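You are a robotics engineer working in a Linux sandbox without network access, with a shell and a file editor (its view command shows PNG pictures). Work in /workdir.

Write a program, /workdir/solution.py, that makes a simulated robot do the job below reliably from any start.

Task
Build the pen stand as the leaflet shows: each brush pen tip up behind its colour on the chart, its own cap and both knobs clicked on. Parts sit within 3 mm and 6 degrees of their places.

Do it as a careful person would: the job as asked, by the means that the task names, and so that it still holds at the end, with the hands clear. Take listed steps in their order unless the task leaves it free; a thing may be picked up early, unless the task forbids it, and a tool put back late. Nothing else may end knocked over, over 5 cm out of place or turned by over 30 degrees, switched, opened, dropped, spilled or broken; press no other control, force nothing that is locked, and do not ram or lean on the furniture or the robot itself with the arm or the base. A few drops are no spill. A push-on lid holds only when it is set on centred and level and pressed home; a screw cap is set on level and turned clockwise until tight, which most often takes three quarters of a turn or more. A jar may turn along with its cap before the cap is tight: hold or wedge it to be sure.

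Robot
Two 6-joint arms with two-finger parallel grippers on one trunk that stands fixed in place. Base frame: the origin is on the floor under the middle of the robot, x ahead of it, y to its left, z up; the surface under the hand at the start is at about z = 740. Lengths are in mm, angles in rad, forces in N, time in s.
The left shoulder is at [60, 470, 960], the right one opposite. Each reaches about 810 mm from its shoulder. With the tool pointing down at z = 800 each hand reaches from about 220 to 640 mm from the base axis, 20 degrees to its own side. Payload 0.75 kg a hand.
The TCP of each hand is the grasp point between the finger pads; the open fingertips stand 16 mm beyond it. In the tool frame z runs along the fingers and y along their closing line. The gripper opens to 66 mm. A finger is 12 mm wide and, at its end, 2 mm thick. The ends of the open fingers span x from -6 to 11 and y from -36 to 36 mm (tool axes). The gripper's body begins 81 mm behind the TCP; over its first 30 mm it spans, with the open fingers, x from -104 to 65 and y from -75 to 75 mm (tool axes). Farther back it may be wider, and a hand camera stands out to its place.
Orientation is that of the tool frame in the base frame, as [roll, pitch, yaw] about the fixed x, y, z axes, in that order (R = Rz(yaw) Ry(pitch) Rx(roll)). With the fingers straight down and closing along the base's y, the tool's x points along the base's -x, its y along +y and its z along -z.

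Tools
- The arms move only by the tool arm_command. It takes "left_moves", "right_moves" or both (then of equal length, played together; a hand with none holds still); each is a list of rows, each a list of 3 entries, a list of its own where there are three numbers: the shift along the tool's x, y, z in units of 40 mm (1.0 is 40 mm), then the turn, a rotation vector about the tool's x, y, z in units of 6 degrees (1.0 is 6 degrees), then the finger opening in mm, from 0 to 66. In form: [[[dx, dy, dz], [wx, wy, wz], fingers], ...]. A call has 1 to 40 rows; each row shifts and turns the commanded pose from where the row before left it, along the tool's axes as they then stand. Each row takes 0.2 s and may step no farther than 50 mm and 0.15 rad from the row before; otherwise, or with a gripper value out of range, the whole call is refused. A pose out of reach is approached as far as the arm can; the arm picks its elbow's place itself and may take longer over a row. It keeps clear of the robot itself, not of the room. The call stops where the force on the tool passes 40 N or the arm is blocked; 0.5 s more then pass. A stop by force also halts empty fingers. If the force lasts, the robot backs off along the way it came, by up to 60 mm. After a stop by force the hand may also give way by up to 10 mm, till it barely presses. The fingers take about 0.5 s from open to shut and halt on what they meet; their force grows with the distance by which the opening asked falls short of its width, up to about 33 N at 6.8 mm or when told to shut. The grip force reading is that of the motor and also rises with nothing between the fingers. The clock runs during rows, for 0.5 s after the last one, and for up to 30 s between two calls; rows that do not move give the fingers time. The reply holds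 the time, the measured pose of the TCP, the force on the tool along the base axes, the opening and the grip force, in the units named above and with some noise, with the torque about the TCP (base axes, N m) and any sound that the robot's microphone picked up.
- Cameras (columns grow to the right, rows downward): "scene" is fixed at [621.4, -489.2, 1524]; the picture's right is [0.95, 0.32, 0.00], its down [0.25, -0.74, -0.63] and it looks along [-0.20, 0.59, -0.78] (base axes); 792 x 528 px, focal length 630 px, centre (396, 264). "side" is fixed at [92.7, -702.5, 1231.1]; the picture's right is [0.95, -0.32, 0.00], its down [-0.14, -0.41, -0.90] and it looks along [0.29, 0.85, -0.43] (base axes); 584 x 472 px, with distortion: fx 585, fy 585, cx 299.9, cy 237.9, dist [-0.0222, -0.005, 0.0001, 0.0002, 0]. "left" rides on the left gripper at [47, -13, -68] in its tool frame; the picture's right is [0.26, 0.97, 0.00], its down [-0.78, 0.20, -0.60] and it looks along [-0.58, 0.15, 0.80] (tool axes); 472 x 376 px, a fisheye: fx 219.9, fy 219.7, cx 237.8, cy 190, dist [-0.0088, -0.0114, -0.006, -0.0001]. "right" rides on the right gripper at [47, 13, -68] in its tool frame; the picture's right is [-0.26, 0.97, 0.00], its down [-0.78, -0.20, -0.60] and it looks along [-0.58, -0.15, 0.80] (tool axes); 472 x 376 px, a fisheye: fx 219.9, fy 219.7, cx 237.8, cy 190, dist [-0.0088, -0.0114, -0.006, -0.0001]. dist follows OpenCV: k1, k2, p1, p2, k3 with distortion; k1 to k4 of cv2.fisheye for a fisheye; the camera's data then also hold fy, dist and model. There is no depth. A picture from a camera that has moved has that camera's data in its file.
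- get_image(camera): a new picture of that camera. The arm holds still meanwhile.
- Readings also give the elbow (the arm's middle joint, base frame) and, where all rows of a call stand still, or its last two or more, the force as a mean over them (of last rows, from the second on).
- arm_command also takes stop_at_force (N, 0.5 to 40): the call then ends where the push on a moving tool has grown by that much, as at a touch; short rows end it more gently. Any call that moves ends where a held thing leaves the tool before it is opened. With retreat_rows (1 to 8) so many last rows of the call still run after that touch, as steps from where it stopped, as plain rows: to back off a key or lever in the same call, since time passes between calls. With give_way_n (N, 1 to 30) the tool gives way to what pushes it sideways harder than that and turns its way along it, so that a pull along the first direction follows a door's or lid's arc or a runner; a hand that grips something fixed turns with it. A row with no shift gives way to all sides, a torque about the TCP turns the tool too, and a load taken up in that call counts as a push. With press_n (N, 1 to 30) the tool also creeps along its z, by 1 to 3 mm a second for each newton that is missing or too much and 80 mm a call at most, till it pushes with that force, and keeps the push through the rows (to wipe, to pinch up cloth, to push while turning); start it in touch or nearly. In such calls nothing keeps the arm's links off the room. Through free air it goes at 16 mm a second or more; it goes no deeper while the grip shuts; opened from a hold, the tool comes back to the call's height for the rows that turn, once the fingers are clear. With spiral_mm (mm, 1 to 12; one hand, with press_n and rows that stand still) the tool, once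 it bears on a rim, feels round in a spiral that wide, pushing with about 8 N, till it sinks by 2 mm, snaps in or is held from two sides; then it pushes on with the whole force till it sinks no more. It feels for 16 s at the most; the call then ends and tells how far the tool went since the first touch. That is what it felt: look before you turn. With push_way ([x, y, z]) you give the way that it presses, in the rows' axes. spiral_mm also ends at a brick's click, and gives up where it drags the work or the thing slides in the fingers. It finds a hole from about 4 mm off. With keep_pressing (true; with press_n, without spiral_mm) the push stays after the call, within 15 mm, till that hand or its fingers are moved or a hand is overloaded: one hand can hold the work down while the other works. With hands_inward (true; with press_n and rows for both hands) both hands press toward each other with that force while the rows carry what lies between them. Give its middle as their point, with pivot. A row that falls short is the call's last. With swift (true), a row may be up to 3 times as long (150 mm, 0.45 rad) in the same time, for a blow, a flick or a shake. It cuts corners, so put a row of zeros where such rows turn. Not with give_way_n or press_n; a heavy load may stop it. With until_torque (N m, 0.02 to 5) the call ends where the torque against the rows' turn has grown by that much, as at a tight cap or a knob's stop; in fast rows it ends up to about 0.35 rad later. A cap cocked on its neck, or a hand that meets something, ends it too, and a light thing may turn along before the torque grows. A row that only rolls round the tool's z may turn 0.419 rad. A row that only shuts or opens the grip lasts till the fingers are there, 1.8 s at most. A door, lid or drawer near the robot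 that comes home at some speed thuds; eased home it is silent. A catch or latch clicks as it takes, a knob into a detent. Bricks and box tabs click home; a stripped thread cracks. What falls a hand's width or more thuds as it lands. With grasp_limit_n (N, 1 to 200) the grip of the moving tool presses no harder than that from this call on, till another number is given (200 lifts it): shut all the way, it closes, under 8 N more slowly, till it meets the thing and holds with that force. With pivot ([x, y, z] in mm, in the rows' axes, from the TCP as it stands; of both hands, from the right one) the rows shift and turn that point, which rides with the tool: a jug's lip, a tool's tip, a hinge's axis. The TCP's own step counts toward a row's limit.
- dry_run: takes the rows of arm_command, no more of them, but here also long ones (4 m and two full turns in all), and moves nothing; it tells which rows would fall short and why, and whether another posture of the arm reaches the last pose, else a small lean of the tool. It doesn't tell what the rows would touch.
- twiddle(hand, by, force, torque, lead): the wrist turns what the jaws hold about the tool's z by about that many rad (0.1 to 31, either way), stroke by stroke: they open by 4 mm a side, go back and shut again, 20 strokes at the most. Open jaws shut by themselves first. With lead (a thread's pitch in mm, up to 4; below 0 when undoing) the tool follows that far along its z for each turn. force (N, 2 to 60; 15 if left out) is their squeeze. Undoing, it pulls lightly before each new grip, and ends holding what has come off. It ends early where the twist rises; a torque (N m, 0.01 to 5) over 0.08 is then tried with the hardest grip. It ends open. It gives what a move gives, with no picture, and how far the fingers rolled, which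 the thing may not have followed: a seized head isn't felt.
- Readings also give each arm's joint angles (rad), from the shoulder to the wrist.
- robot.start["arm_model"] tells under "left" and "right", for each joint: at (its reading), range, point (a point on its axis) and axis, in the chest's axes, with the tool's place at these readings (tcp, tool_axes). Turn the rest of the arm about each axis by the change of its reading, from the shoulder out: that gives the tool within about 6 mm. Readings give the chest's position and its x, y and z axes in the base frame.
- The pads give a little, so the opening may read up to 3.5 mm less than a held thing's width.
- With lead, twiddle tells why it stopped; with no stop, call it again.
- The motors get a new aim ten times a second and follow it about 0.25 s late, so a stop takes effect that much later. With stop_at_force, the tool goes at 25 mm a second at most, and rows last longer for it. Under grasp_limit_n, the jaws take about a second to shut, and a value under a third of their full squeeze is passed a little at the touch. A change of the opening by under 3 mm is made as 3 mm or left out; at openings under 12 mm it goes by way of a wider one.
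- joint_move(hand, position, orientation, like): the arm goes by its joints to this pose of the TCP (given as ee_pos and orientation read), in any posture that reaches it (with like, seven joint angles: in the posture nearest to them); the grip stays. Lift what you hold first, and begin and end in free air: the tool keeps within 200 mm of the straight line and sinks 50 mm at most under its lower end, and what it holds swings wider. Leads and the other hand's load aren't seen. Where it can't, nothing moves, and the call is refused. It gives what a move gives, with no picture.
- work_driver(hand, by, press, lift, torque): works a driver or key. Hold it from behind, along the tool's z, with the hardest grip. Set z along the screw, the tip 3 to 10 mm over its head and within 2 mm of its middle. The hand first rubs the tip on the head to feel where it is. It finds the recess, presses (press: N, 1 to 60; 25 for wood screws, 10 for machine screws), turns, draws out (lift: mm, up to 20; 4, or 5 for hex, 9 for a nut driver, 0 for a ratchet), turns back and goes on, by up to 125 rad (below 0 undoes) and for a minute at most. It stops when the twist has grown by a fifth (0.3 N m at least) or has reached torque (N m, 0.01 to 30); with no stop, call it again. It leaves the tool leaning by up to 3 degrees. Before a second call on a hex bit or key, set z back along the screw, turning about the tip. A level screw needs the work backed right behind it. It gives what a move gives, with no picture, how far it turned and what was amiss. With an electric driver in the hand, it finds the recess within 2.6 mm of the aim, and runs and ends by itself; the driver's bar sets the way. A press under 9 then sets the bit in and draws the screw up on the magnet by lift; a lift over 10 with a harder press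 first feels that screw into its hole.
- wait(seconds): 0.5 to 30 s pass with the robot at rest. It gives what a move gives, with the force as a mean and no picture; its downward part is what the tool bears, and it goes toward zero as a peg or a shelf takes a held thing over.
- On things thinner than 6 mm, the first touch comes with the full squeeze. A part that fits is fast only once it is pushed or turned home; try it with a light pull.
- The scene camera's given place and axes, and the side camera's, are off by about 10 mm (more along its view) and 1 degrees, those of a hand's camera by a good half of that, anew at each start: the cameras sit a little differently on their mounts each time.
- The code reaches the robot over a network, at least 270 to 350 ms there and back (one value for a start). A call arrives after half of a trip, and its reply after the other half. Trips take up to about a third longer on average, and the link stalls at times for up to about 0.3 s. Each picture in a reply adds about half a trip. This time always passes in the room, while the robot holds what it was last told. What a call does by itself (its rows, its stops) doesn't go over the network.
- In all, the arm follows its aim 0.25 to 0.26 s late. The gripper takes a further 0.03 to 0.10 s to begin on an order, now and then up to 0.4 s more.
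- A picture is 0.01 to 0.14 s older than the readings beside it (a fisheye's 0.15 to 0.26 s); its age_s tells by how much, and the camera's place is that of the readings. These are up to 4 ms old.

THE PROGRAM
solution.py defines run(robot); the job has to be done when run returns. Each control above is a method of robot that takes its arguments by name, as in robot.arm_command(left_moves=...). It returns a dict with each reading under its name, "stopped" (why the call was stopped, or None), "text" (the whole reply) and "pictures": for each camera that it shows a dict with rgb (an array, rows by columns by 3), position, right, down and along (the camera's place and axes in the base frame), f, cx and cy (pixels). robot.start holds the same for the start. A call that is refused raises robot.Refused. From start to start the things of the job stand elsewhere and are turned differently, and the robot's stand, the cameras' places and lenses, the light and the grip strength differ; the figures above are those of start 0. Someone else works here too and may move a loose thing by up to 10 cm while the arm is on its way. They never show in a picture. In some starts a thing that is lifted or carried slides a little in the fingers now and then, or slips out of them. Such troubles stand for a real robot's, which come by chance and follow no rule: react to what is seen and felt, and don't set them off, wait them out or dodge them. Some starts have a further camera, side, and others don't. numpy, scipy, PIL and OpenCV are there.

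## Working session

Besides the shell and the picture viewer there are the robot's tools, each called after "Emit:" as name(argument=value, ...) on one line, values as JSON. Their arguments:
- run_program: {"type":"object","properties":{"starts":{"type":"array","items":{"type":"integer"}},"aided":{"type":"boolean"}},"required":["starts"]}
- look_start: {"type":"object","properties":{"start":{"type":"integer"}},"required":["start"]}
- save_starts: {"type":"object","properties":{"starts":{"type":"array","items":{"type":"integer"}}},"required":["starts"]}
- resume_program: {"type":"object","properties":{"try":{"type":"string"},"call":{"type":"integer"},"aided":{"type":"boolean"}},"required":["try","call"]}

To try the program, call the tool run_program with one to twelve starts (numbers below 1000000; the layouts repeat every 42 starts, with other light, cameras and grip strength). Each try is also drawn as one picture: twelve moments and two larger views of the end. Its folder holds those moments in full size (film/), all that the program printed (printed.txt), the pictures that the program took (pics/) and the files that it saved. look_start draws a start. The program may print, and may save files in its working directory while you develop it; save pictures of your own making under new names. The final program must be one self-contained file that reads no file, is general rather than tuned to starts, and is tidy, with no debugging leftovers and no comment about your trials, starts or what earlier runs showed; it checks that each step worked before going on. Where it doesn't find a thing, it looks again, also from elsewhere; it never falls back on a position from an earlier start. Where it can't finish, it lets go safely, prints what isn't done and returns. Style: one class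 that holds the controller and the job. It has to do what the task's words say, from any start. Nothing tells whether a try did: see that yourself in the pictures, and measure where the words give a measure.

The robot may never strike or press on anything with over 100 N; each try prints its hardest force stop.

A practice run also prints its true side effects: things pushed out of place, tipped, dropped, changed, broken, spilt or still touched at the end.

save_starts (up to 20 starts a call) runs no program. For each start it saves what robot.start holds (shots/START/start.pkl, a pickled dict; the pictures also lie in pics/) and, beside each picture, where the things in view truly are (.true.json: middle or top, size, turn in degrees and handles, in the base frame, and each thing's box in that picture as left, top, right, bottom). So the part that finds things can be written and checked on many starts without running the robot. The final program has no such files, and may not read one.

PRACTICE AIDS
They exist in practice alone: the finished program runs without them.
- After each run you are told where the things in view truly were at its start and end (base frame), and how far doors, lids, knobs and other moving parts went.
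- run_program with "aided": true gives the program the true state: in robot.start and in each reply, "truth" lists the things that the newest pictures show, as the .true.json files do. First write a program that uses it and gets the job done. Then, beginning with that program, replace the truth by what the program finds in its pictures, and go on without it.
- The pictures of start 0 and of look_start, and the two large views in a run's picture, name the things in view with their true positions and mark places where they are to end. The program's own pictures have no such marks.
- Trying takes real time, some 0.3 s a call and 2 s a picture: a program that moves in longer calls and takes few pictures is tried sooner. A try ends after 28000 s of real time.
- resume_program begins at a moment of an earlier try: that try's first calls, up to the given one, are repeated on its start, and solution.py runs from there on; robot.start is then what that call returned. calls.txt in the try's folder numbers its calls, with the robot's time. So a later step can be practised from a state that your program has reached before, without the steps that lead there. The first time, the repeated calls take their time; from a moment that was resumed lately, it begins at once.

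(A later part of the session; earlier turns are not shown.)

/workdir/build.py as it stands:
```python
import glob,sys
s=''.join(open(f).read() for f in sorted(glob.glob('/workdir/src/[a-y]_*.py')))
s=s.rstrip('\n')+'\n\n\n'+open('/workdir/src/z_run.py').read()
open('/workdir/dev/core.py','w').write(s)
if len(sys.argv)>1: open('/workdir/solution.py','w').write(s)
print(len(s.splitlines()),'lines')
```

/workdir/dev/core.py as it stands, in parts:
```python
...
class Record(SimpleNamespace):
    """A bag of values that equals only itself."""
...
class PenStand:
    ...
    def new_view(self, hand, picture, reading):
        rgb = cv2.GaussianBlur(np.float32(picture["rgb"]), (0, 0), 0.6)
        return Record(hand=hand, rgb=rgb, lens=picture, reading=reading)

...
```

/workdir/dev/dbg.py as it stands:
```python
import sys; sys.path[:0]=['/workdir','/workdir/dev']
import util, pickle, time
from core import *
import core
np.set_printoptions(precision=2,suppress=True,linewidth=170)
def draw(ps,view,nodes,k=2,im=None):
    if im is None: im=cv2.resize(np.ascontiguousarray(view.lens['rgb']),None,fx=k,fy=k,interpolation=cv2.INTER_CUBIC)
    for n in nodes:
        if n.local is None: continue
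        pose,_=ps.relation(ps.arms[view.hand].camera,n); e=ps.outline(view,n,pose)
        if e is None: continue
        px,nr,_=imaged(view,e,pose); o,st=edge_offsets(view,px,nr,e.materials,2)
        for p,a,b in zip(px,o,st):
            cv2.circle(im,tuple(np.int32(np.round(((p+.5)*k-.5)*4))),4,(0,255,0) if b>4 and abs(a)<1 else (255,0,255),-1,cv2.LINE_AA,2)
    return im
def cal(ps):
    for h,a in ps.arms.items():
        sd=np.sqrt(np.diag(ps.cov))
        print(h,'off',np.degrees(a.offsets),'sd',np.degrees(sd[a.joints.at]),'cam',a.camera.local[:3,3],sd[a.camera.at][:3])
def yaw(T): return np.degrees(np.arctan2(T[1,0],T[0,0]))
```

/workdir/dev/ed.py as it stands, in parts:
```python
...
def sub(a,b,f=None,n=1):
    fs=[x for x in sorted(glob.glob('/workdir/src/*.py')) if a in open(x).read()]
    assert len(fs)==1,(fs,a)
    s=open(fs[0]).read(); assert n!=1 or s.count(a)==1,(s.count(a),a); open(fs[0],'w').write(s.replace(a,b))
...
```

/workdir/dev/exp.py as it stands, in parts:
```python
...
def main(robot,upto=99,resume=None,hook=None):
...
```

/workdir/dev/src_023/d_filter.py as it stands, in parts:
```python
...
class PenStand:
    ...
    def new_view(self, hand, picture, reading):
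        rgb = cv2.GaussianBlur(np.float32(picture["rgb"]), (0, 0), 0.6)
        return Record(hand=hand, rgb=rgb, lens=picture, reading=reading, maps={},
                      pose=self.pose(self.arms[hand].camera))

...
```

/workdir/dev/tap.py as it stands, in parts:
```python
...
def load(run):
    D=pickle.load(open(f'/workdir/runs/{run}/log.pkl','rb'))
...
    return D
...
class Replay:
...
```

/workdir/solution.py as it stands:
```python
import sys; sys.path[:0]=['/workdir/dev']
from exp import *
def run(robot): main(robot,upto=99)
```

```bash
cd /workdir && cat src/e_motion.py src/f_find.py src/g_plan.py
```

```text
    # ------------------------------------------------------------ moving

    def order(self, hand, aims, pace=35.0, **options):
        """Leads the motors' aim through joint angles. Gives why it stopped, if it did."""
        arm = self.arms[hand]
        rows, trail = [], [arm.aim]
        for aim in aims:
            for q in subdivided(hand, trail[-1], aim, pace):
                step = between(forward(hand, trail[-1]), forward(hand, q))
                rows.append([list(step[:3] / 40), list(np.degrees(step[3:]) / 6), arm.opening])
                trail.append(q)
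        for first in range(0, len(rows), 40):
            self.reading = self.robot.arm_command(**{hand + "_moves": rows[first:first + 40]},
                                                  **options)
            self.adopt(self.reading)
            self.clicked |= any(sound in str(self.reading.get("heard")) for sound in ("snap", "click"))
            if self.reading["stopped"] or "press_n" in options:
                arm.aim, arm.more_play = arm.q, 0.5 * arm.more_play
                return self.reading["stopped"]
        arm.aim = trail[-1]
        return None

    def aims(self, hand, path):
        """Aims past each of these true joint angles by what sag and friction take.

        Also gives the way that each joint turns last.
        """
        arm = self.arms[hand]
        q, aims, way = arm.q, [], np.zeros(6)
        for goal in path:
            change, q = goal - arm.offsets - q, goal - arm.offsets
            way = np.where(abs(change) > 0.0005, np.sign(change), way)
            ahead, back = play(hand, q) + arm.more_play
            aims.append(q - np.select([way > 0, way < 0], [ahead, back], (ahead + back) / 2))
        return aims, way

    def follow(self, hand, path, pace=35.0, learn=False):
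        """Goes through true joint angles, and may learn from where the arm comes to rest."""
        arm = self.arms[hand]
        aims, way = self.aims(hand, path)
        stopped = self.order(hand, aims + aims[-1:], pace)
        if stopped:
            raise Trouble(f"the {hand} hand was {stopped}")
        if learn:
            gains = np.where([way > 0, way < 0], 0.45, 0.2) * abs(way)
            arm.more_play += gains * np.clip(self.posture(hand) - path[-1], -0.015, 0.015)
        else:
            arm.more_play *= 0.8 if pace > 20 else 1

    def posture(self, hand):
        return self.arms[hand].q + self.arms[hand].offsets

    def glide(self, hand, goal, pace=10.0, learn=True):
        """Takes the tool straight to a pose."""
        tool = self.arms[hand].tool
        start, path = self.pose(tool), [self.posture(hand)]
        step = between(start, goal)
        count = int(max(abs(step / spread(pace, 3)))) + 1
        for k in range(1, count + 1):
            path.append(approach(hand, path[-1], start @ motion(step * k / count) @ inv(tool.local)))
        self.follow(hand, path[1:], 1.3 * pace + 8, learn)

    def steer(self, hand, node, goal, tolerance):
        """Brings the tool, or what it holds, to a pose. Gives by how much it is still off."""
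        off = between(goal, self.pose(node))
        for _ in range(5):
            if (abs(off) < tolerance).all():
                break
            self.glide(hand, goal @ self.relation(node, self.arms[hand].tool)[0], 6)
            last, off = off, between(goal, self.pose(node))
            if norm(off[:3]) > 2.5 and norm((off - last)[:3]) < max(0.6, norm(off[:3]) / 3):
                break
        return off

    def push(self, hand, force):
        """Presses straight down on what the tool touches, by aiming the soft joints past it."""
        arm, q = self.arms[hand], self.posture(hand)
        torques = jacobian(hand, q)[:3].T @ forward(hand, q)[2, :3] * -force
        ahead, back = play(hand, q) + arm.more_play
        slack = arm.q - (ahead + back) / 2
        full = slack + torques / STIFFNESS + np.tanh(torques / 500) * (back - ahead) / 2
        self.order(hand, [*np.linspace(slack, full, 7), full, full])
        self.relax(hand)

    def relax(self, hand):
        """Aims the motors at where the arm is, so that it presses on nothing."""
        arm = self.arms[hand]
        self.order(hand, [arm.q - (play(hand, arm.q) + arm.more_play).mean(0)] * 2)

    def set_fingers(self, hand, opening, squeeze=200):
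        arm = self.arms[hand]
        arm.opening = float(opening)
        self.order(hand, [arm.aim + 1e-5] * 4, grasp_limit_n=squeeze)

    def anchor(self, hand):
        """Gives the motors a known aim again after a search has left it adrift."""
        arm = self.arms[hand]
        tool = forward(hand, arm.q)
        arm.aim, arm.adrift = arm.q, False
        self.reading = self.robot.joint_move(
            hand=hand, position=tool[:3, 3].tolist(), like=np.insert(arm.q, 2, 0).tolist(),
            orientation=Rotation.from_matrix(tool[:3, :3]).as_euler("xyz").tolist())
        self.adopt(self.reading)

    def surroundings(self, hand, but=()):
        """All that a hand and its load must keep off."""
        arm = self.arms[hand]
        return gather(self.solids(but=[arm.tool, arm.holds, *but]) + self.furniture)

    def moving_solid(self, hand):
        arm = self.arms[hand]
        load = [(arm.holds.shape.solid, arm.holds.local)] if arm.holds else []
        return gather([(gripper(round(max(arm.width, arm.opening))), np.eye(4))] + load)

    def raised(self, hand, q, height):
        """A posture with the tool higher up, and drawn in where the reach ends."""
        tool = shift(z=height) @ forward(hand, q)
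        wrist = apply(tool, (0, 0, -WRIST_TO_TCP)) - shoulder(hand)
        flat = np.hypot(*wrist[:2])
        room = np.sqrt(max((REACH - 10) ** 2 - wrist[2] ** 2, 0))
        higher = inverse(hand, shift(*wrist[:2] * min(room / flat - 1, 0)) @ tool)
        if higher is None or abs(higher - q).max() > 1:
            return q - (0, height / 500, 0, 0, 0, 0)
        return higher

    def route(self, hand, goal):
        """A way through joint angles that keeps off everything, or None."""
        start, body, scene = self.posture(hand), self.moving_solid(hand), self.surroundings(hand)
        ends = [forward(hand, q) for q in (start, goal)]
        near = [clearance(body, end, scene) - 1.5 for end in ends]

        @lru_cache(maxsize=None)
        def margin(a, b):
            """The least gap along a leg, but for the stretches that leave a tight end."""
            least = np.inf
            for q in subdivided(hand, np.array(a), np.array(b), 18):
                tool = forward(hand, q)
                gap = clearance(body, tool, scene)
                if gap < min(there + max(0.1, 0.1 - there / 40) * norm((tool - end)[:3, 3])
                             for there, end in zip(near, ends)):
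                    least = min(least, gap)
                if least < 4:
                    break
            return least

        ladders = [[q] + [self.raised(hand, q, height) for height in (40, 90, 160, 240)]
                   for q in (start, goal)]
        rungs = sorted(product(range(5), repeat=2), key=sum)
        for needed, detour, (up, down) in product((18, 10, 4), ([], [rest_posture(hand)]), rungs):
            path = ladders[0][:up + 1] + detour + ladders[1][down::-1]
            if all(margin(tuple(a), tuple(b)) >= needed for a, b in zip(path, path[1:])):
                return [q for last, q in zip(path, path[1:]) if abs(q - last).max() > 1e-4]
        return None

    def travel(self, hand, goal):
        """Goes to a posture through free air, after the other hand has made way if need be."""
        if self.arms[hand].adrift:
            self.anchor(hand)
        path = self.route(hand, goal)
        if path is None and abs(self.posture(OTHER[hand]) - rest_posture(OTHER[hand])).max() > 0.1:
            aside = self.route(OTHER[hand], rest_posture(OTHER[hand]))
            if aside:
                self.follow(OTHER[hand], aside)
                path = self.route(hand, goal)
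        if path is None:
            raise Trouble(f"no free way for the {hand} hand")
        if path:
            self.follow(hand, path)
        if self.strayed(hand, goal):
            self.anchor(hand)
            self.follow(hand, [goal], 12)
            if self.strayed(hand, goal):
                raise Trouble(f"the {hand} arm is held back")

    def strayed(self, hand, goal):
        off = between(forward(hand, goal), forward(hand, self.posture(hand)))
        return norm(off[:3]) > 10 or norm(off[3:]) > radians(3)

    def rise(self, hand, least):
        """Lifts a hand by at least so much, and till it and its load are above the racks."""
        tool = self.pose(self.arms[hand].tool)
        lowest = apply(tool, self.moving_solid(hand).cloud)[:, 2].min()
        self.glide(hand, shift(z=max(least, TABLE + 45 - lowest)) @ tool, learn=False)

    def rest(self, hand):
        if abs(self.posture(hand) - rest_posture(hand)).max() > 0.1:
            self.travel(hand, rest_posture(hand))

    # ------------------------------------------------------------ choosing where to look from

    def gaze(self, hand, point, heading, lean, roll, reach):
        """The tool's pose that has a point this far off, in the free part of the picture."""
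        ahead = apply(self.arms[hand].camera.local, reach * unit(np.array([0, -0.4, 1])))
        return shift(*point) @ pointing(heading, lean, roll) @ shift(*-ahead)

    def vantage(self, hand, point, nodes, doubt, reaches, rolls=(0,), keep_off=(),
                limit=np.inf):
        """The posture from which a picture of these nodes leaves the least doubt, or None."""
        arm, belief, start = self.arms[hand], self.belief(), self.posture(hand)
        body = self.moving_solid(hand)
        scene = gather([(self.surroundings(hand), np.eye(4)), *keep_off])
        view = Record(hand=hand, lens=self.lenses[hand], rgb=self.lenses[hand]["rgb"])
        toward = np.degrees(np.arctan2(*(point - shoulder(hand))[1::-1]))
        best, least = None, limit
        for swing, lean, roll in product(range(-90, 91, 30), (10, 30, 48, 64), rolls):
            for reach in reaches:
                tool = self.gaze(hand, point, toward + swing, lean, roll, reach)
                q = inverse(hand, tool)
                if (q is not None and apply(tool, body.cloud)[:, 2].min() > TABLE + 55
                        and clearance(body, tool, scene) > 22):
                    break
            else:
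                continue
            self.suppose(hand, q - arm.offsets)
            for node in nodes:
                pose, rows = self.relation(arm.camera, node)
                edges = self.outline(view, node, pose)
                if edges:
                    design = design_matrix(edges, *imaged(view, edges, pose))
                    self.narrow(rows, information(design, 0.5 * edges.worth))
            cost = doubt() + 0.08 * abs(q - start).max()
            self.believe(belief)
            if cost < least:
                best, least = q, cost
        return best

    # ------------------------------------------------------------ finding things

    def overview(self, hand, x, y, reach=270):
        """A picture from high above a place on the table, or as near to that as the arm gets."""
        for point in np.linspace((x, y, TABLE), (420, -250 * SIDE[hand], TABLE), 12):
            heading = np.degrees(np.arctan2(*(point - shoulder(hand))[1::-1])) / 2
            for lean in range(0, 60, 8):
                q = inverse(hand, self.gaze(hand, point, heading, lean, 0, reach), REACH - 25)
                if q is not None and self.route(hand, q) is not None:
                    self.travel(hand, q)
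                    return self.take_view(hand)
        raise Trouble(f"the {hand} hand cannot look there")

    def rematch(self, view, node, enough=0.55):
        """Fits a node to an earlier picture."""
        self.adopt(view.reading)
        share = self.match(view, node, enough)
        view.pose = self.pose(self.arms[view.hand].camera)
        return share

    def survey(self):
        """Pictures of the whole table."""
        views = []
        for hand in sorted(HANDS, key=lambda hand: abs(self.pose(self.arms[hand].tool)[1, 3])):
            self.rest(OTHER[hand])
            for x, y in ((620, 100), (470, 70), (310, 90), (310, 320), (470, 330), (620, 330)):
                views.append(self.overview(hand, x, -SIDE[hand] * y))
        return views

    def fit_fingers(self, hand, views):
        """Places a camera by its own fingers, in the mean of its pictures, where glare fades."""
        view = self.new_view(hand, self.lenses[hand], self.reading)
        view.rgb = np.mean([view.rgb] + [v.rgb for v in views if v.hand == hand], 0)
        for enough in (0.95, 0.9, 0.85, 0.8, 0.7):
            if (self.match(view, self.arms[hand].tool, enough) or 0) >= enough:
                return

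    def find_foot(self, views):
        """Looks for the foot picture by picture, as these do not agree before calibration."""
        results = []
        for view in views:
            self.adopt(self.prepare(view).reading)
            before = self.belief()
            for (_, pose), flip in product(candidates(FOOT, [view], (480, 40), 1500)[:2], (0, 1)):
                guess = pose @ turn("z", flip * np.pi) @ shift(y=-2 * ROW_Y * flip)
                self.assume(self.foot, None, guess, spread((14, 14, 0.5), (0.2, 0.2, 3)))
                share = self.match(view, self.foot, 0.85) or 0
                pose, _ = self.relation(self.arms[view.hand].camera, self.foot)
                edges = self.outline(view, self.foot, pose)
                if share >= 0.85 and edges and len(edges.points) > 200:
                    results.append((share, self.belief()))
                self.believe(before)
            if results and max(share for share, _ in results) > 0.97:
                break
        if results:
            self.believe(max(results, key=lambda result: result[0])[1])
        self.adopt(self.reading)
        return bool(results)

    def calibrate(self):
        """Surveys the table, and learns the robot's errors from its fingers and from the foot."""
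        views = self.survey()
        for hand in HANDS:
            self.fit_fingers(hand, views)
        unknown = self.cov.copy()
        if not self.find_foot(views[7:8] + views[1:2] + views):
            for hand, x, y in product(HANDS, (400, 540), (-100, 30, 160)):
                self.rest(OTHER[hand])
                if self.find_foot([self.overview(hand, x, y, 240)]):
                    break
            else:
                raise Trouble("the foot is not to be seen")
        for view in sorted(views, key=lambda view: norm((view.pose - self.foot.local)[:3, 3])):
            self.rematch(view, self.foot, 0.95)
        self.adopt(self.reading)
        close = []
        for hand in (views[-1].hand, views[0].hand):
            at = self.arms[hand].joints.at
            self.rest(OTHER[hand])
            for reach in (240, 200, 170, 170):
                q = self.vantage(hand, self.pose(self.foot)[:3, 3], [self.foot],
                                 lambda: np.linalg.slogdet(self.cov[at, at])[1],
                                 (reach, reach + 60), rolls=(-70, 0, 70))
                if q is not None:
                    self.travel(hand, q)
                    close.append(self.take_view(hand))
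                    self.match(close[-1], self.foot, 0.8)
        # A second pass, starting near the answer, is free of the first one's rough guesses.
        self.cov = unknown
        self.loosen(self.foot, spread((20, 20, 0.5), (0.2, 0.2, 4)))
        for view in close + views:
            self.rematch(view, self.foot, 0.8)
        return [self.prepare(view) for view in views]

    def verify(self, part, pose, views, unevenness):
        """Fits a part that rests near a pose to the nearest pictures. Gives how well they agree."""
        error = resting_error(part.shape, pose, 3 + unevenness / 2, 4 + unevenness, unevenness)
        self.assume(part, None, pose, error)
        shares = []
        for view in sorted(views, key=lambda view: norm(view.pose[:3, 3] - self.middle(part))):
            share = self.rematch(view, part, 0.6)
            shares += [] if share is None else [share]
            if len(shares) == (4 if max(shares, default=0) > 0.55 else 2):
                break
        return sum(sorted(shares)[-3:]) / (min(len(shares), 3) + 0.2)

    def find(self, part, views, near, roam=1500, unevenness=0.4):
        """Searches pictures for a part that lies or stands somewhere, likely near a place.

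        Gives how convincing the best find is, or 0 if there is none.
        """
        part.parent = part.local = None
        others, before, results = gather(self.solids()), self.belief(), []
        for score, pose in candidates(part.shape, views, near, roam)[:50]:
            if len(results) == 20 or any(0.95 + score / 2 < result[0] for result in results):
                break
            part.local = pose
            if distance([self.middle(part)], others)[0] > 2:
                score -= resemblance(part.shape, part.local, views)
                agreement = self.verify(part, pose, views, unevenness)
                score += resemblance(part.shape, part.local, views)
                score -= 0.3 * sum(norm(self.middle(part) - miss) < 15 for miss in part.misses)
                fits = agreement > 0.7 and distance([self.middle(part)], others)[0] > 2
                results.append((fits * (agreement + score / 2), self.belief()))
            self.believe(before)
        quality, belief = max([(0, before)] + results, key=lambda result: result[0])
        self.believe(belief)
        self.adopt(self.reading)
        self.results = results
        # The odds that a cap's open end is where it is thought to be: sure on a peg.
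        part.odds = float(quality > 0 and part.local[2, 2] > 0.9 and part.local[2, 3] > TABLE + 5)
        return quality

    # ------------------------------------------------------------ planning

    def station(self, shape, pose, entry=0.0, tilts=(0,), spins=None):
        """A place for a part, with the turns from there that serve as well."""
        angles = range(0, 360, 15 if shape.round else 180 if shape is DECK else 360)
        spins = spins or [turn("z", radians(angle)) for angle in angles]
        return Record(pose=pose, on_foot=inv(self.pose(self.foot)) @ pose, entry=entry, holds={},
                      turns=list(product(spins, tilts)))

    def holds(self, station, hand, grip):
        """The ways for a hand to have a grip on a part at a station, the handiest first."""
        if (hand, grip) not in station.holds:
            found = station.holds[hand, grip] = []
            for spin, tilt in station.turns:
                tool = station.pose @ spin @ grip.pose
                if tilt:
                    pivot = frame(station.pose[:3, :3], apply(tool, (0, 0, 10)))
                    tool = pivot @ turn("x", radians(tilt)) @ inv(pivot) @ tool
                handy = tool[2, 2] < 0.1 + grip.slack / 10 and spin[2, 0] * grip.pose[0, 3] <= 0
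                q = inverse(hand, tool, REACH + grip.slack) if handy else None
                if q is not None:
                    span = norm(apply(tool, (0, 0, -WRIST_TO_TCP)) - shoulder(hand))
                    cost = (np.exp((span - REACH) / 15) + np.exp((0.4 - q[4]) / 0.15)
                            + np.exp((q[4] - 2.1) / 0.1) + 0.1 * (q[3] ** 2 + q[5] ** 2)
                            + (1 + tool[2, 2]) + tilt ** 2 / 40 + (spin[2, 0] / 0.08) ** 2)
                    cost += sum(5 * np.exp(-norm(between(failed.tool, tool) / spread(40, 25)) ** 2)
                                for failed in self.shunned if failed.hand == hand)
                    found.append(Record(hand=hand, grip=grip, station=station, spin=spin,
                                        tool=tool, q=q, cost=cost, gape=None,
                                        on_part=inv(station.pose) @ tool))
            found.sort(key=lambda hold: hold.cost)
        return station.holds[hand, grip]

    @staticmethod
    def backed_off(tool, way):
        """The tool's pose on its way from a hold: back along its fingers and upward."""
        return shift(*way * unit((0, 0, 0.6) - tool[:3, 2])) @ tool

    def check_room(self, hold, scene):
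        """Chooses how wide the fingers open for a hold, and adds what tightness costs."""
        grip, entry = hold.grip, hold.station.entry
        tools = [hold.tool, self.backed_off(hold.tool, 15), self.backed_off(hold.tool, 55),
                 shift(z=entry / 2 + 8) @ hold.tool, shift(z=entry + 25) @ hold.tool]
        hold.gape, cost = 0, np.inf
        postures = [inverse(hold.hand, tool, REACH + 4 + grip.slack) for tool in tools]
        if all(q is not None and abs(q - hold.q).max() < 1.2 for q in postures):
            body = gather([(gripper(grip.width + 8, fingers=False), np.eye(4))])
            room = min(clearance(body, tool, scene) for tool in tools)
            for gape in (16, 10, 6) if room > 4 - grip.slack else ():
                fingers = gather([(gripper(grip.width + gape, False), np.eye(4))])
                gap = min(clearance(fingers, tool, scene) for tool in tools)
                price = 6 / gape + np.exp((8 - room) / 4) + 1.5 * np.exp(-gap / 1.2)
                if gap > -1 - grip.slack and price < cost:
                    hold.gape, cost = gape, price
        hold.cost += cost

    def best_hold(self, station, hand, grip, scene, limit):
        best = None
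        for hold in self.holds(station, hand, grip):
            if hold.gape is None and hold.cost < limit:
                self.check_room(hold, scene)
            if hold.cost < limit:
                best, limit = hold, hold.cost
        return best

    def best_leg(self, stations, options, scene):
        """The hand and grip that best serve at all these stations: their cost, and the holds."""
        bounds = [(grip.cost + sum(min((hold.cost for hold in self.holds(station, hand, grip)),
                                       default=np.inf) for station in stations), hand, grip)
                  for hand, grip in options]
        best, limit = [], 40.0
        for bound, hand, grip in sorted(bounds, key=lambda entry: entry[0]):
            holds, cost = [], grip.cost
            for station in stations if bound < limit else ():
                hold = self.best_hold(station, hand, grip, scene, limit - cost)
                if not hold:
                    break
                holds, cost = holds + [hold], cost + hold.cost
            if len(holds) == len(stations):
                best, limit = holds, cost
        return (limit if best else np.inf), best

    def as_held(self, hand):
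        arm = self.arms[hand]
        return [(hand, Record(pose=inv(arm.holds.local), width=arm.grip.width, cost=0, slack=3))]

    def stopovers(self, part, scene):
        """Places between the arms where a part can wait for another grip."""
        shape, foot = part.shape, self.pose(self.foot)
        if shape is PILLAR:
            return [self.station(shape, foot @ shift(x, ROW_Y, -PEG_LENGTH), PEG_LENGTH)
                    for x in PEN_X[1::2]]
        spots = np.array(list(product(foot[0, 3] + np.arange(-220, -50, 12),
                                      foot[1, 3] + np.arange(-270, 100, 12), [TABLE + 4])))
        stations = []
        for rest in shape.stopovers:
            body = apply(rest, shape.solid.cloud)[::9] * (1, 1, 0)
            room = np.min([np.minimum(distance(spots + at, scene), 30) for at in body], 0)
            room[spots[:, 0] + body[:, 0].min() < foot[0, 3] - 235] = 0
            worth = room - 0.1 * np.hypot(spots[:, 0] - 200, 1.5 * spots[:, 1])
            for _ in range(2 if len(shape.stopovers) > 1 else 3):
                if (room > 12).any():
                    spot = spots[np.argmax(np.where(room > 12, worth, -np.inf))]
                    stations.append(self.station(shape, shift(*spot[:2], TABLE) @ rest))
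                    room[norm(spots - spot, axis=1) < 60] = 0
        return stations

    def obstacles(self, part):
        tools = [arm.tool for arm in self.arms.values()]
        return gather(self.solids(but=[part, *tools]) + self.furniture)

    def plan(self, part, goal):
        """The next hold on a part's way to a goal: to take it or, if it is held, to put it."""
        scene, anyhow = self.obstacles(part), list(product(HANDS, part.shape.grips))
        start, choices = [], [anyhow]
        if self.holder(part):
            choices = [self.as_held(self.holder(part))]
        else:
            tilts = (0, -4, 4, -8, 8, -13, 13, -18, 18) if part is self.chart else (0,)
            lift = max(12, part.shape.entry * (part.parent is self.foot))
            start = [self.station(part.shape, self.pose(part), lift, tilts)]
            choices.append([(hand, Record(**{**vars(grip), "slack": 2})) for hand, grip in anyhow])
        for options in choices:
            least, best = self.best_leg(start + [goal], options, scene)
            for stop in self.stopovers(part, scene) if least > 14 else ():
                cost, holds = self.best_leg(start + [stop], options, scene)
                if cost + 4 < least:
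                    cost += 4 + min(self.best_leg([stop, goal], anyhow, scene)[0], 50)
                    if cost < least:
                        least, best = cost, holds
            if best:
                return best[0]
        raise Trouble(f"no grip takes the {part.name} to its place")
```

```bash
cd /workdir && cat src/h_work.py src/i_job.py src/z_run.py
```

```text
    # ------------------------------------------------------------ taking and putting

    def look(self, hand, *nodes):
        """Learns from a new picture. Gives how well the last node fits, or None if unseen."""
        view = self.take_view(hand)
        return [self.match(view, node) for node in nodes][-1]

    def holder(self, part):
        return next((hand for hand, arm in self.arms.items() if arm.holds is part), None)

    def travel_to(self, hand, tool):
        q = inverse(hand, tool, REACH + 8)
        if q is None:
            raise Trouble(f"the {hand} arm does not reach there")
        self.rest(OTHER[hand])
        self.travel(hand, q)

    def take(self, part, hold):
        hand, arm, width = hold.hand, self.arms[hold.hand], hold.grip.width

        def tool(way):
            return self.backed_off(self.pose(part) @ hold.on_part, way)

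        arm.opening = min(width + 30, OPEN)
        self.travel_to(hand, tool(55))
        self.loosen(part, resting_error(part.shape, self.pose(part), 1, 0.7, 0.2))
        shares = [self.look(hand, part)]
        arm.opening = width + hold.gape
        if shares[0] is None or shares[0] >= 0.55:
            self.glide(hand, tool(22), 12)
            shares.append(self.look(hand, part))
        shares = [share for share in shares if share is not None]
        if max(shares, default=0) < 0.7 or min(shares) < 0.55:
            part.misses.append(self.middle(part))
            raise Lost(part)
        for way, tolerance in ((22, spread((5, 3, 6), 3)), (0, spread((1.8, 1.5, 1.5), 2))):
            if (abs(self.steer(hand, arm.tool, tool(way), tolerance)) > 2.2 * tolerance).any():
                raise Trouble(f"the {hand} hand does not get to the {part.name}")
        self.set_fingers(hand, 0)
        part.source = self.pose(part)
        held = inv(self.pose(arm.tool)) @ self.pose(part) @ hold.spin
        off = between(inv(hold.grip.pose), held) * (1, 0, 1, 0, 1, 0)
        self.assume(part, arm.tool, inv(hold.grip.pose) @ motion(off), np.zeros(6))
        arm.holds, arm.grip = part, hold.grip
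        self.check_grip(hand)
        self.allow_slip(hand, 0.7, 1.0, sideways=0.3)
        self.rise(hand, hold.station.entry + 8)
        self.track(hand)

    def gripping(self, hand):
        arm = self.arms[hand]
        return max(arm.grip.width - 4.5, 1.5) < arm.width < arm.grip.width + 3

    def check_grip(self, hand):
        if not self.gripping(hand):
            raise Lost(self.arms[hand].holds)

    def allow_slip(self, hand, mm, degrees, sideways=0.05):
        """Admits that a held part may have slid or pivoted between the finger pads."""
        part = self.arms[hand].holds
        carry = adjoint(inv(part.local) @ shift(2.5, 0, 8))
        # A stubby part has no lever to pivot by.
        degrees *= min(np.ptp(part.shape.solid.cloud, axis=0).max() / 70, 1) ** 2
        error = spread((mm, sideways, mm), (2 * sideways, degrees, 2 * sideways))
        carry[5] *= not part.shape.round
        self.cov[part.at, part.at] += carry @ np.diag(error ** 2) @ carry.T

    def track(self, hand, *landmarks, eye=None):
        """Measures anew how a part sits in a hand and, by the landmarks, where the foot is."""
        part = self.arms[hand].holds
        self.check_grip(hand)
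        view = self.take_view(eye or hand)
        shares = [self.match(view, node, 0.65) for node in landmarks]
        if shares and shares[0] is not None and max(share or 0 for share in shares) < 0.45:
            raise Lost(self.foot)
        before, fits = self.belief(), []
        for mm, degrees, unlikely in ((0.15, 0.25, 0), (2, 0.5, 0.05), (2, 4, 0.12), (7, 12, 0.2)):
            self.allow_slip(hand, mm, degrees)
            share = self.match(view, part, 0.6) or 0
            if share >= 0.6:
                fits.append((share - unlikely, self.belief()))
            self.believe(before)
            if share > 0.88:
                break
        if fits:
            self.believe(max(fits, key=lambda fit: fit[0])[1])
        elif eye is None:
            self.allow_slip(hand, 1, 2)
        self.note('track', view, part, landmarks, [round(float(f[0]), 2) for f in fits])

    def doubt(self, part):
        """How unsure it is, in mm, where the end of a held part is over the foot."""
        _, rows = self.relation(self.foot, part)
        lever = 0 if part.shape.round else 100
        weights = np.square([1, 1, 0.5, 25, 25 + lever / 3, lever])
        return np.sqrt(np.diag(rows @ self.cov @ rows.T) @ weights)

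    def landmarks(self):
        return [node for node in (self.foot, self.deck) if self.foot in (node, node.parent)]

    def watch(self, part, hold):
        """Has the other hand's camera measure a held part over its place."""
        other = OTHER[hold.hand]
        point = apply(hold.station.pose, (0, 0, hold.station.entry + 15))
        if self.go_to_see(other, point, [part, *self.landmarks()], lambda: 3 * self.doubt(part),
                          (150, 200, 270, 350),
                          keep_off=[(self.moving_solid(hold.hand), hold.tool)]):
            self.track(hold.hand, *self.landmarks(), eye=other)

    def seat_of(self, hold, height=0.0):
        """The pose of a held part at a height over its station."""
        return shift(z=height) @ self.pose(self.foot) @ hold.station.on_foot @ hold.spin

    def height(self, part, hold):
        """How far the held part still has to go down, where it is gripped."""
        return (self.pose(self.arms[hold.hand].tool) - self.seat_of(hold) @ inv(part.local))[2, 3]

    def sink(self, part, hold, rims, floor=-6.0):
        """Lowers a held part till it bears on something, by short steps where it may touch."""
        height = self.height(part, hold)
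        while height > floor + 1:
            ahead = max([rim for rim in rims if rim < height + 3], default=0)
            goal = max(min(height - 4, ahead + 3), floor)
            self.glide(hold.hand, self.seat_of(hold, goal) @ inv(part.local), 6, learn=False)
            self.note('down', part, self.seat_of(hold))
            last, height = height, self.height(part, hold)
            if last - height < 0.35 * min(last - goal, 4):
                break
        return height

    def put(self, part, hold):
        """Sets a held part into a station and lets go of it."""
        hand, entry = hold.hand, hold.station.entry
        self.loosen(self.foot, spread((0.4, 0.4, 0), (0, 0, 0.1)))
        self.travel_to(hand, self.seat_of(hold, entry + 25) @ inv(part.local))
        self.track(hand, *self.landmarks())
        if abs(between(hold.grip.pose, inv(part.local)) / spread(4, 6)).max() > 1:
            raise Trouble(f"the {part.name} slid in the fingers")
        self.glide(hand, self.seat_of(hold, entry + 10) @ inv(part.local))
        self.track(hand, *self.landmarks())
        if entry:
            self.insert(part, hold)
            self.release(hand, hold.gape)
        else:
            self.sink(part, hold, ())
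            self.release(hand, hold.gape)
            rest = self.seat_of(hold)
            rest[:2, 3] = part.local[:2, 3]
            self.assume(part, None, rest, resting_error(part.shape, rest, 2, 3))

    def displace(self, part, way):
        """Takes a held part to be farther this way, in the base frame, than the pictures say."""
        part.local = inv(self.pose(part.parent)) @ shift(*way) @ self.pose(part)

    def insert(self, part, hold):
        """Leads a held part into or onto its seat, feeling round each rim that it meets.

        Where that fails, it tries beside the seat, first the way that the cameras see worst.
        """
        hand, shape, height = hold.hand, part.shape, hold.station.entry
        floor, home = 0 if part is self.chart else -6, shape.snap + 3
        tolerance = spread((0.8, 0.8, 2), (0.9, 0.9, 3 if shape.round else 0.35))
        self.clicked = False
        for attempt, aside in enumerate([(0, 0), (0, 0), (0, 1), (0, -1), (1, 0), (-1, 0)]):
            if attempt:
                self.allow_slip(hand, 0.7, 2)
                self.glide(hand, shift(z=7) @ self.pose(self.arms[hand].tool), learn=False)
                self.track(hand, *self.landmarks())
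                height = min(rim for rim in (*shape.rims, hold.station.entry)
                             if rim > min(height - 5, hold.station.entry - 1))
            if self.doubt(part) > (0.7 if attempt else 1.3):
                self.watch(part, hold)
            rows = self.relation(self.foot, part)[1][:2]
            ways = self.pose(part)[:3, :2] @ np.linalg.eigh(rows @ self.cov @ rows.T)[1]
            self.displace(part, ways @ aside * (2.5 if shape.round else 1.5))
            self.steer(hand, part, self.seat_of(hold, height + 4), tolerance)
            self.note('above', part, self.seat_of(hold, height + 4))
            height = self.sink(part, hold, shape.rims, floor)
            if height > home:
                self.feel_in(hand)
                self.note('felt', part, self.seat_of(hold))
                sank, height = height - self.height(part, hold), self.height(part, hold)
                if sank > 2:
                    off = (self.seat_of(hold) - self.pose(part))[:3, 3] * (1, 1, 0)
                    self.displace(part, off * shape.round * (norm(off) < 4))
                    height = self.sink(part, hold, shape.rims, floor)
            if height < home:
                break
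        else:
            raise Trouble(f"the {part.name} does not go in")
        if part is self.chart:
            to_the_end = shift(-np.sign(hold.spin[2, 0]) * 6.5)
            self.glide(hand, self.seat_of(hold) @ to_the_end @ inv(part.local), 3, learn=False)
            self.note('down', part, self.seat_of(hold))
        for force in (12, 20, 28) if shape.snap else ():
            if not self.clicked:
                self.push(hand, force)
                self.note('down', part, self.seat_of(hold))
        self.relax(hand)

    def feel_in(self, hand):
        """Searches round a rim under light pressure till the held part sinks in."""
        arm = self.arms[hand]
        down = -self.pose(arm.tool)[2, :3]
        arm.adrift = not self.order(hand, [arm.aim] * 2, press_n=4, spiral_mm=3,
                                    push_way=down.tolist())
        self.loosen(self.foot, spread((0.6, 0.6, 0), (0, 0, 0.2)))
        self.allow_slip(hand, 0.7, 1.5)
        self.track(hand, *self.landmarks())

    def release(self, hand, gape, unevenness=3.0):
        """Eases the grip so that the part settles, opens the fingers and backs off."""
        arm = self.arms[hand]
        part, pose = arm.holds, self.pose(arm.holds)
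        self.set_fingers(hand, 0, 2)
        self.set_fingers(hand, arm.grip.width + gape)
        arm.holds = None
        self.assume(part, None, pose, resting_error(part.shape, pose, 2, 3, unevenness))
        self.loosen(self.foot, spread((1, 1, 0), (0, 0, 0.3)))
        self.glide(hand, self.backed_off(self.pose(arm.tool), 55), learn=False)

    def nudge(self, part):
        """Presses on top of a part with shut fingertips, harder each time, till it clicks."""
        station = self.station(part.shape, self.pose(part))
        _, holds = self.best_leg([station], product(HANDS, part.shape.nudges), self.obstacles(part))
        if not holds:
            raise Trouble(f"no finger reaches the top of the {part.name}")
        hand, arm = holds[0].hand, self.arms[holds[0].hand]

        def tool(height):
            return shift(z=height) @ self.pose(part) @ holds[0].on_part

        arm.opening = 0.0
        self.travel_to(hand, tool(22))
        self.look(hand, *self.landmarks(), part)
        self.steer(hand, arm.tool, tool(5), spread(1.3, 3))
        self.glide(hand, tool(-2), 4, learn=False)
        for force in (14, 22, 30):
            if not self.clicked:
                self.push(hand, force)
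                self.note('push', force, self.clicked, between(tool(0), self.pose(arm.tool))[:3])
        self.rise(hand, 30)
        self.loosen(self.foot, spread((1, 1, 0), (0, 0, 0.3)))
        return hand

    # ------------------------------------------------------------ the job

    def furnish(self):
        """Marks the racks, the leaflet's easel and the ground beside the kit as taken."""
        found = [part for part in self.parts if part.local is not None]
        self.furniture = [(part.shape.rack, part.local) for part in found
                          if part.shape.rack and part.local[2, 3] > TABLE + 2.5
                          and (part not in self.pens or part.local[2, 3] > TABLE + 13)]
        x, y = self.foot.local[:2, 3]
        cloud = np.vstack([apply(part.local, part.shape.solid.cloud) for part in found])
        right, left = cloud[:, 1].min() - 35, cloud[:, 1].max() + 35
        beside = cloud[(cloud[:, 0] > x + 140) & (cloud[:, 1] < y - 150), 1]
        edge = beside.max(initial=y - 330) + 20
        easel = (oblong(x + 160, x + 400, edge, y + 280, 0), oblong(x + 315, x + 400, edge, y + 280, 270))
        zones = solid(easel, block(x - 260, x + 400, left, 900, 0, 35),
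                      block(x - 30, x + 400, left + 40, 900, 0, 115),
                      block(x - 260, x + 400, -900, right, 0, 40),
                      block(x + 40, x + 400, -900, right, 0, 60), pitch=20)
        self.furniture += [(STAND, np.eye(4)), (zones, shift(z=TABLE))]
        knobs = [knob.local[:3, 3] for knob in self.knobs if knob in found and knob.local[2, 3] > TABLE + 10]
        if len(knobs) == 2:
            dx, dy, _ = (knobs[0] - knobs[1]) * np.sign(knobs[0][1] - knobs[1][1])
            self.furniture.append((KNOB_RACK, shift(*np.mean(knobs, 0)) @ turn("z", -np.arctan2(dx, dy))))
        caps = np.array([cap.local[:2, 3] for cap in self.caps
                         if cap in found and cap.local[2, 2] > 0.9 and cap.local[2, 3] > TABLE + 5])
        if len(caps) > 1:
            caps = caps[np.argsort(caps[:, 1])]
            way, span = unit(caps[-1] - caps[0]), round(norm(caps[-1] - caps[0]) / 40)
            for k in range(span - 6, 7):
                self.furniture.append((PEG, shift(*caps[0] + 40 * k * way, TABLE)
                                       @ turn("z", -np.arctan2(*way))))

    def look_around(self, x, y, span=45):
        """Close pictures of a place on the table, from the nearer free hand."""
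        hand = min(HANDS, key=lambda hand: (bool(self.arms[hand].holds), y * SIDE[hand]))
        self.arms[hand].opening = OPEN
        self.rest(OTHER[hand])
        return [self.prepare(self.overview(hand, x + dx, y + dy, 215))
                for dx, dy in ((-30, -span), (40, 0), (-30, span))]

    def locate(self, part):
        """Finds a part: where it was last, then all over the table, then lying askew."""
        near, places = part.last, [part.last]
        views = self.look_around(*near)
        if self.find(part, views, near, 700) > SURE:
            return
        views += [self.prepare(view) for view in self.survey()]
        for _, pose in candidates(part.shape, views, near, 700)[:8]:
            if len(places) < 3 and min(norm(pose[:2, 3] - places, axis=1)) > 70:
                places.append(pose[:2, 3])
                views += self.look_around(*places[-1])
        quality, belief = self.find(part, views, near, 700), self.belief()
        if quality < SURE and self.find(part, views, near, 700, 7) < quality + 0.08:
            self.believe(belief)
            if not quality:
                raise Trouble(f"the {part.name} is not to be seen")

    def locate_foot(self):
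        """Finds the foot again after it was moved, by guesses ever farther from where it was."""
        last, fits = self.foot.local, []
        offsets = sorted(product(range(-120, 121, 24), repeat=2), key=norm)
        for view in self.look_around(*last[:2, 3]):
            self.adopt(view.reading)
            before = self.belief()
            for x, y in offsets:
                self.assume(self.foot, None, last @ shift(x, y), spread((12, 12, 0.3), (0.1, 0.1, 6)))
                share = self.match(view, self.foot, 0.8) or 0
                if share >= 0.8:
                    fits.append((share + (self.match(view, self.foot, 0.8) or 0), self.belief()))
                self.believe(before)
                if fits and fits[-1][0] > 1.92:
                    break
            if fits:
                self.believe(max(fits, key=lambda fit: fit[0])[1])
                break
        self.adopt(self.reading)
        if not fits:
            raise Trouble("the foot is not to be seen")

    def explore(self):
        """Finds the foot and all the parts of the kit."""
        views, qualities = self.calibrate(), {}
        for group in ([self.deck], [self.chart], self.pens, self.pillars, self.knobs, self.caps):
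            for part in group:
                part.last = self.foot.local[:2, 3]
                qualities[part] = self.find(part, views, part.last)
            places = [self.middle(part)[:2] for part in group if qualities[part]]
            if len(places) > 2:
                near = np.median(places, 0)
                views = views + self.look_around(*near, 100)
                for part in group:
                    part.last, qualities[part] = near, self.find(part, views, near, 700)
        self.note('found', *[f'{p.name} {q:.2f}' for p, q in qualities.items() if q < 1.1])
        self.furnish()
        for part, quality in qualities.items():
            if quality < SURE:
                self.locate(part)
                self.furnish()

    def recover(self, trouble):
        """Gets the hands clear after a step went wrong, and forgets where lost things were."""
        lost = [trouble.part] if isinstance(trouble, Lost) else []
        for hand, arm in self.arms.items():
            if arm.holds and not self.gripping(hand):
                lost.append(arm.holds)
                self.set_fingers(hand, min(max(arm.width, arm.grip.width) + 10, OPEN))
                self.assume(arm.holds, None, self.pose(arm.holds), np.zeros(6))
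                arm.holds = None
        for part in set(lost) - {self.foot}:
            part.last = self.middle(part)[:2]
            part.parent = part.local = None
        for hand, arm in self.arms.items():
            tool = self.pose(arm.tool)
            if clearance(self.moving_solid(hand), tool, self.surroundings(hand)) < 15:
                self.rise(hand, arm.holds.shape.entry + 20 if arm.holds else 40)
        if self.foot in lost:
            self.locate_foot()

    def go_to_see(self, hand, point, nodes, doubt, reaches, **options):
        """Takes a free hand to where a picture leaves the least doubt. Gives if there is a way."""
        self.arms[hand].opening = OPEN
        q = self.vantage(hand, point, nodes, doubt, reaches, **options)
        if q is None or self.route(hand, q) is None:
            return False
        self.travel(hand, q)
        return True

    def sight(self, hand, cap, face):
        """How large the face at an end of a cap shows to a camera."""
        eye = self.pose(self.arms[hand].camera)[:3, 3]
        free = ~hidden(eye, apply(face, ring(6, 0)), gather(self.solids([cap], hand)))
        eye = apply(inv(face), eye)
        return free.mean() ** 3 * max(-unit(eye)[2], 0) ** 2 * 150 / norm(eye)

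    def orient(self, cap):
        """Finds out which end of a cap is the open one, by the shade in its hollow."""
        free = [hand for hand in HANDS if not self.arms[hand].holds]
        for sign, end in ((1, np.eye(4)), (-1, CAP_REVERSED)):
            face = self.pose(cap) @ end
            for hand in sorted(free, key=lambda hand: face[:3, 2] @ (shoulder(hand) - face[:3, 3])):
                if abs(cap.odds) >= 1:
                    break
                if OTHER[hand] in free:
                    self.rest(OTHER[hand])
                if self.go_to_see(hand, face[:3, 3], [], lambda: 1 - 12 * self.sight(hand, cap, face),
                                  (115, 140, 170, 210), rolls=(-60, 0, 60), limit=0):
                    view = self.take_view(hand)
                    share = self.match(view, cap, 0.7) or 0
                    self.note('end', view, cap, end, self.sight(hand, cap, face))
                    if share >= 0.7:
                        seen = self.relation(self.arms[hand].camera, cap)[0] @ end
                        weight = 20 * min(self.sight(hand, cap, face), 0.5)
                        cap.odds += sign * weight * (hollowness(view, seen) - 0.15)
        self.note('odds', cap.odds)
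        if cap.odds < 0:
            carry = adjoint(inv(CAP_REVERSED))
            self.cov[cap.at] = carry @ self.cov[cap.at]
            self.cov[:, cap.at] = self.cov[:, cap.at] @ carry.T
            cap.local, cap.odds = cap.local @ CAP_REVERSED, -cap.odds

    def seated(self, part, place, hand):
        """Checks by sight whether a part sits at its place or hangs above it."""
        error = spread((0.8, 0.8, 1), (1.2, 1.2, 0 if part.shape.round else 0.2))
        views, fits = [], []
        for eye in (hand, hand, OTHER[hand]):
            self.assume(part, self.foot, place, error)
            if views:
                self.rest(OTHER[eye])
                if not self.go_to_see(eye, self.middle(part), [self.foot, part],
                                      lambda: 3 * self.doubt(part), (150, 200, 270)):
                    continue
            views.append(self.take_view(eye))
            for landmark in set(self.landmarks()) - {part}:
                self.match(views[-1], landmark, 0.65)
            before, fits = self.belief(), []
            for hang in (np.eye(4), *part.shape.hangs):
                self.assume(part, self.foot, place @ hang, error)
                shares = [self.rematch(view, part) for view in views]
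                shares = [share for share in shares if share is not None]
                fits.append((np.mean(sorted(shares)[-2:] or [0]), self.belief()))
                self.believe(before)
            self.note('seated', views[-1], part, fits)
            if fits[0][0] > max(0.75, *(share + 0.08 for share, _ in fits[1:])):
                break
        share, belief = max([(fits[0][0] + 0.03, fits[0][1])] + fits[1:], key=lambda fit: fit[0])
        self.believe(belief)
        if share < 0.58:
            raise Lost(part)
        return belief is fits[0][1]

    def install(self, part, place):
        """Takes a part to its place on the foot, over stopovers and mishaps."""
        self.shunned = []
        for _ in range(12):
            if part.local is None:
                self.locate(part)
            if part in self.caps and part.odds < 1:
                self.orient(part)
            goal = self.station(part.shape, self.pose(self.foot) @ place, part.shape.entry,
                                spins=CHART_ENTRIES if part is self.chart else None)
            hold = self.plan(part, goal)
            self.note('plan', part, hold, hold.station is goal)
            try:
                if not self.holder(part):
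                    self.take(part, hold)
                    continue
                self.put(part, hold)
                if hold.station is not goal:
                    continue
                seat = place if part is self.chart else place @ hold.spin
                done = self.seated(part, seat, hold.hand)
                if part.shape.snap and not self.clicked:
                    done = self.seated(part, seat, self.nudge(part))
                if done:
                    return
            except (Trouble, self.robot.Refused) as trouble:
                self.note('TROUBLE', trouble)
                self.recover(trouble)
            self.shunned.append(hold)
        raise Trouble(f"the {part.name} does not get to its place")

    def put_aside(self, part):
        """Frees the hand that holds a part: puts that on the table, or where it came from."""
        scene = self.obstacles(part)
        for station in self.stopovers(part, scene) + [self.station(part.shape, part.source)]:
            if self.holder(part):
                _, holds = self.best_leg([station], self.as_held(self.holder(part)), scene)
                try:
                    if holds:
                        self.put(part, holds[0])
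                except (Trouble, self.robot.Refused) as trouble:
                    self.recover(trouble)

    def steps(self):
        """The steps of the leaflet, each a list of parts with their places on the foot."""
        ends = sorted(PILLAR_X, key=lambda x: -x * self.foot.local[1, 0])
        pillars, knobs = (sorted(pair, key=lambda part: -part.local[1, 3])
                          for pair in (self.pillars, self.knobs))
        return [[(pillar, shift(x, ROW_Y, -PEG_LENGTH)) for pillar, x in zip(pillars, ends)],
                [(self.deck, shift(0, ROW_Y, DECK_Z))],
                [(knob, shift(x, ROW_Y, DECK_Z + DECK_THICKNESS)) for knob, x in zip(knobs, ends)],
                [(self.chart, shift(0, SLOT_Y, -HOLE_DEPTH))],
                [(pen, shift(x, ROW_Y, -HOLE_DEPTH)) for pen, x in zip(self.pens, PEN_X)],
                [(cap, shift(x, ROW_Y, CAP_Z)) for cap, x in zip(self.caps, PEN_X)]]

    def carry_out(self, step):
        """Installs the parts of a step. One that gives trouble is tried again after the others."""
        for part, place in 2 * step:
            try:
                if part not in self.done:
                    self.install(part, place)
                    self.done.append(part)
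            except (Trouble, self.robot.Refused) as trouble:
                print(f"Trouble: {trouble}.")
                if self.holder(part):
                    self.put_aside(part)
        return all(part in self.done for part, _ in step)

    def build(self):
        try:
            self.explore()
            for step in self.steps():
                if not self.carry_out(step):
                    break
        except (Trouble, self.robot.Refused) as trouble:
            print(f"Trouble: {trouble}.")
        for hand in HANDS:
            try:
                self.rest(hand)
            except (Trouble, self.robot.Refused) as trouble:
                print(f"The {hand} hand stays where it is: {trouble}.")
        missing = [part.name for part in self.parts if part not in self.done]
        print("Not in place: " + ", ".join(missing) if missing else "The pen stand is built.")

def run(robot):
    PenStand(robot).build()
```

```bash
cd /workdir && cat dev/ed.py dev/n.sh dev/tap.py && python3 - <<'E'
import sys; sys.path[:0]=['dev']
from ed import *
sub('''        return Record(hand=hand, rgb=rgb, lens=picture, reading=reading)''','''        return Record(hand=hand, rgb=rgb, lens=picture, reading=reading,
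                      pose=self.pose(self.arms[hand].camera))''')
E
python3 build.py; nproc; free -m
```

```text
import glob
def sub(a,b,f=None,n=1):
    fs=[x for x in sorted(glob.glob('/workdir/src/*.py')) if a in open(x).read()]
    assert len(fs)==1,(fs,a)
    s=open(fs[0]).read(); assert n!=1 or s.count(a)==1,(s.count(a),a); open(fs[0],'w').write(s.replace(a,b))
def method(name,text):
    import re
    for x in sorted(glob.glob('/workdir/src/*.py')):
        s=open(x).read(); m=re.search(r'^    def '+name+r'\(.*?(?=^    (def |@|# ---)|\Z)',s,re.S|re.M)
        if m: open(x,'w').write(s[:m.start()]+(text.strip('\n')+'\n\n' if text else '')+s[m.end():]); return
    assert 0,name
#!/bin/bash
# n.sh RUN a b
awk -v a=$2 -v b=$3 '{n=substr($1,2)+0} n>=a && n<=b' /workdir/runs/$1/notes.txt | cut -c1-${4:-190}
import sys; sys.path[:0]=['/workdir','/workdir/dev']
import pickle, time, traceback
from dbg import *
import ctypes,resource
cv2.setNumThreads(1)
    L=ctypes.CDLL(l); (getattr(L,'scipy_openblas_set_num_threads64_',None) or L.scipy_openblas_set_num_threads)(1)
class Tap:
    def __init__(s,robot): s.robot=robot; s.start=robot.start; s.Refused=robot.Refused; s.log=[]; s.n=0; s.spent=0
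    def __getattr__(s,name):
        def call(**kw):
            t=time.time(); r=getattr(s.robot,name)(**kw); s.n+=1; s.spent+=time.time()-t
            c=dict(r)
            if c.get('pictures'): c['pictures']={k:{**p,'rgb':s.store(p['rgb'])} for k,p in c['pictures'].items()}
            s.log.append((name,kw,c)); return r
        return call
    def store(s,rgb):
        b=cv2.imencode('.png',rgb)[1]
        with open('pics.bin','ab') as F: a=F.tell(); F.write(b.tobytes())
        return [a,len(b)]
    def dump(s,**more): pickle.dump(dict(start=s.start,log=s.log,**more),open('log.pkl','wb'))
def load(run):
    D=pickle.load(open(f'/workdir/runs/{run}/log.pkl','rb'))
    for n,k,r in D['log']:
        for p in (r.get('pictures') or {}).values():
            if isinstance(p['rgb'],list): p['rgb']=np.memmap(f'/workdir/runs/{run}/pics.bin','u1','r',p['rgb'][0],p['rgb'][1])
    return D
def unpack(r):
    r=dict(r)
    if r.get('pictures'): r['pictures']={k:{**p,'rgb':cv2.imdecode(p['rgb'],1)} for k,p in r['pictures'].items()}
    return r
class Replay:
    class Refused(Exception): pass
    def __init__(s,D): s.start=D['start']; s.log=D['log']; s.n=0
    def __getattr__(s,name):
        def call(**kw):
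            if s.n>=len(s.log): raise EOFError
            n,k,r=s.log[s.n]; s.n+=1
            assert n==name,(s.n,n,name)
            return unpack(r)
        return call
2007 lines
2
               total        used        free      shared  buff/cache   available
Mem:            3984         331        3268          13         611        3652
Swap:              0           0           0
```

```bash
cd /workdir && ls runs | tail -30 | tr '\n' ' '; mkdir -p /tmp/rp && cd /tmp/rp && cat > t.py <<'E'
import sys; sys.path[:0]=['/workdir/dev']
from exp import *
D=load(sys.argv[1]); r=Replay(D)
main(r,upto=99)
E
ls /workdir/runs/024* -d; timeout 500 python3 t.py $(basename $(ls -d /workdir/runs/024* | head -1)) 2>&1 | tail -20; cat notes.txt | tail -5
```

```text
020_start27 021_start14 021_start24 021_start27 022_start14 022_start24 022_start27 022_start6 023_start15 023_start17 023_start28 023_start35 023_start39 023_start4 024_start15 024_start17 024_start19 024_start28 024_start3 024_start35 024_start39 024_start4 025_start0 025_start15 025_start19 025_start28 025_start3 025_start35 025_start4 025_start9 /workdir/runs/024_start15
/workdir/runs/024_start17
/workdir/runs/024_start19
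/workdir/runs/024_start28
/workdir/runs/024_start3
/workdir/runs/024_start35
/workdir/runs/024_start39
/workdir/runs/024_start4
Traceback (most recent call last):
  File "/workdir/dev/core.py", line 1092, in anchor
    self.reading = self.robot.joint_move(
                   ~~~~~~~~~~~~~~~~~~~~~^
  File "/workdir/dev/tap.py", line 12, in call
    t=time.time(); r=getattr(s.robot,name)(**kw); s.n+=1; s.spent+=time.time()-t
                     ~~~~~~~~~~~~~~~~~~~~~^^^^^^
  File "/workdir/dev/tap.py", line 39, in call
    assert n==name,(s.n,n,name)
           ^^^^^^^
AssertionError: (53, 'get_image', 'joint_move')
calls 52 real 34 robot 0 cpu 34 MB 350cat: notes.txt: No such file or directory
```

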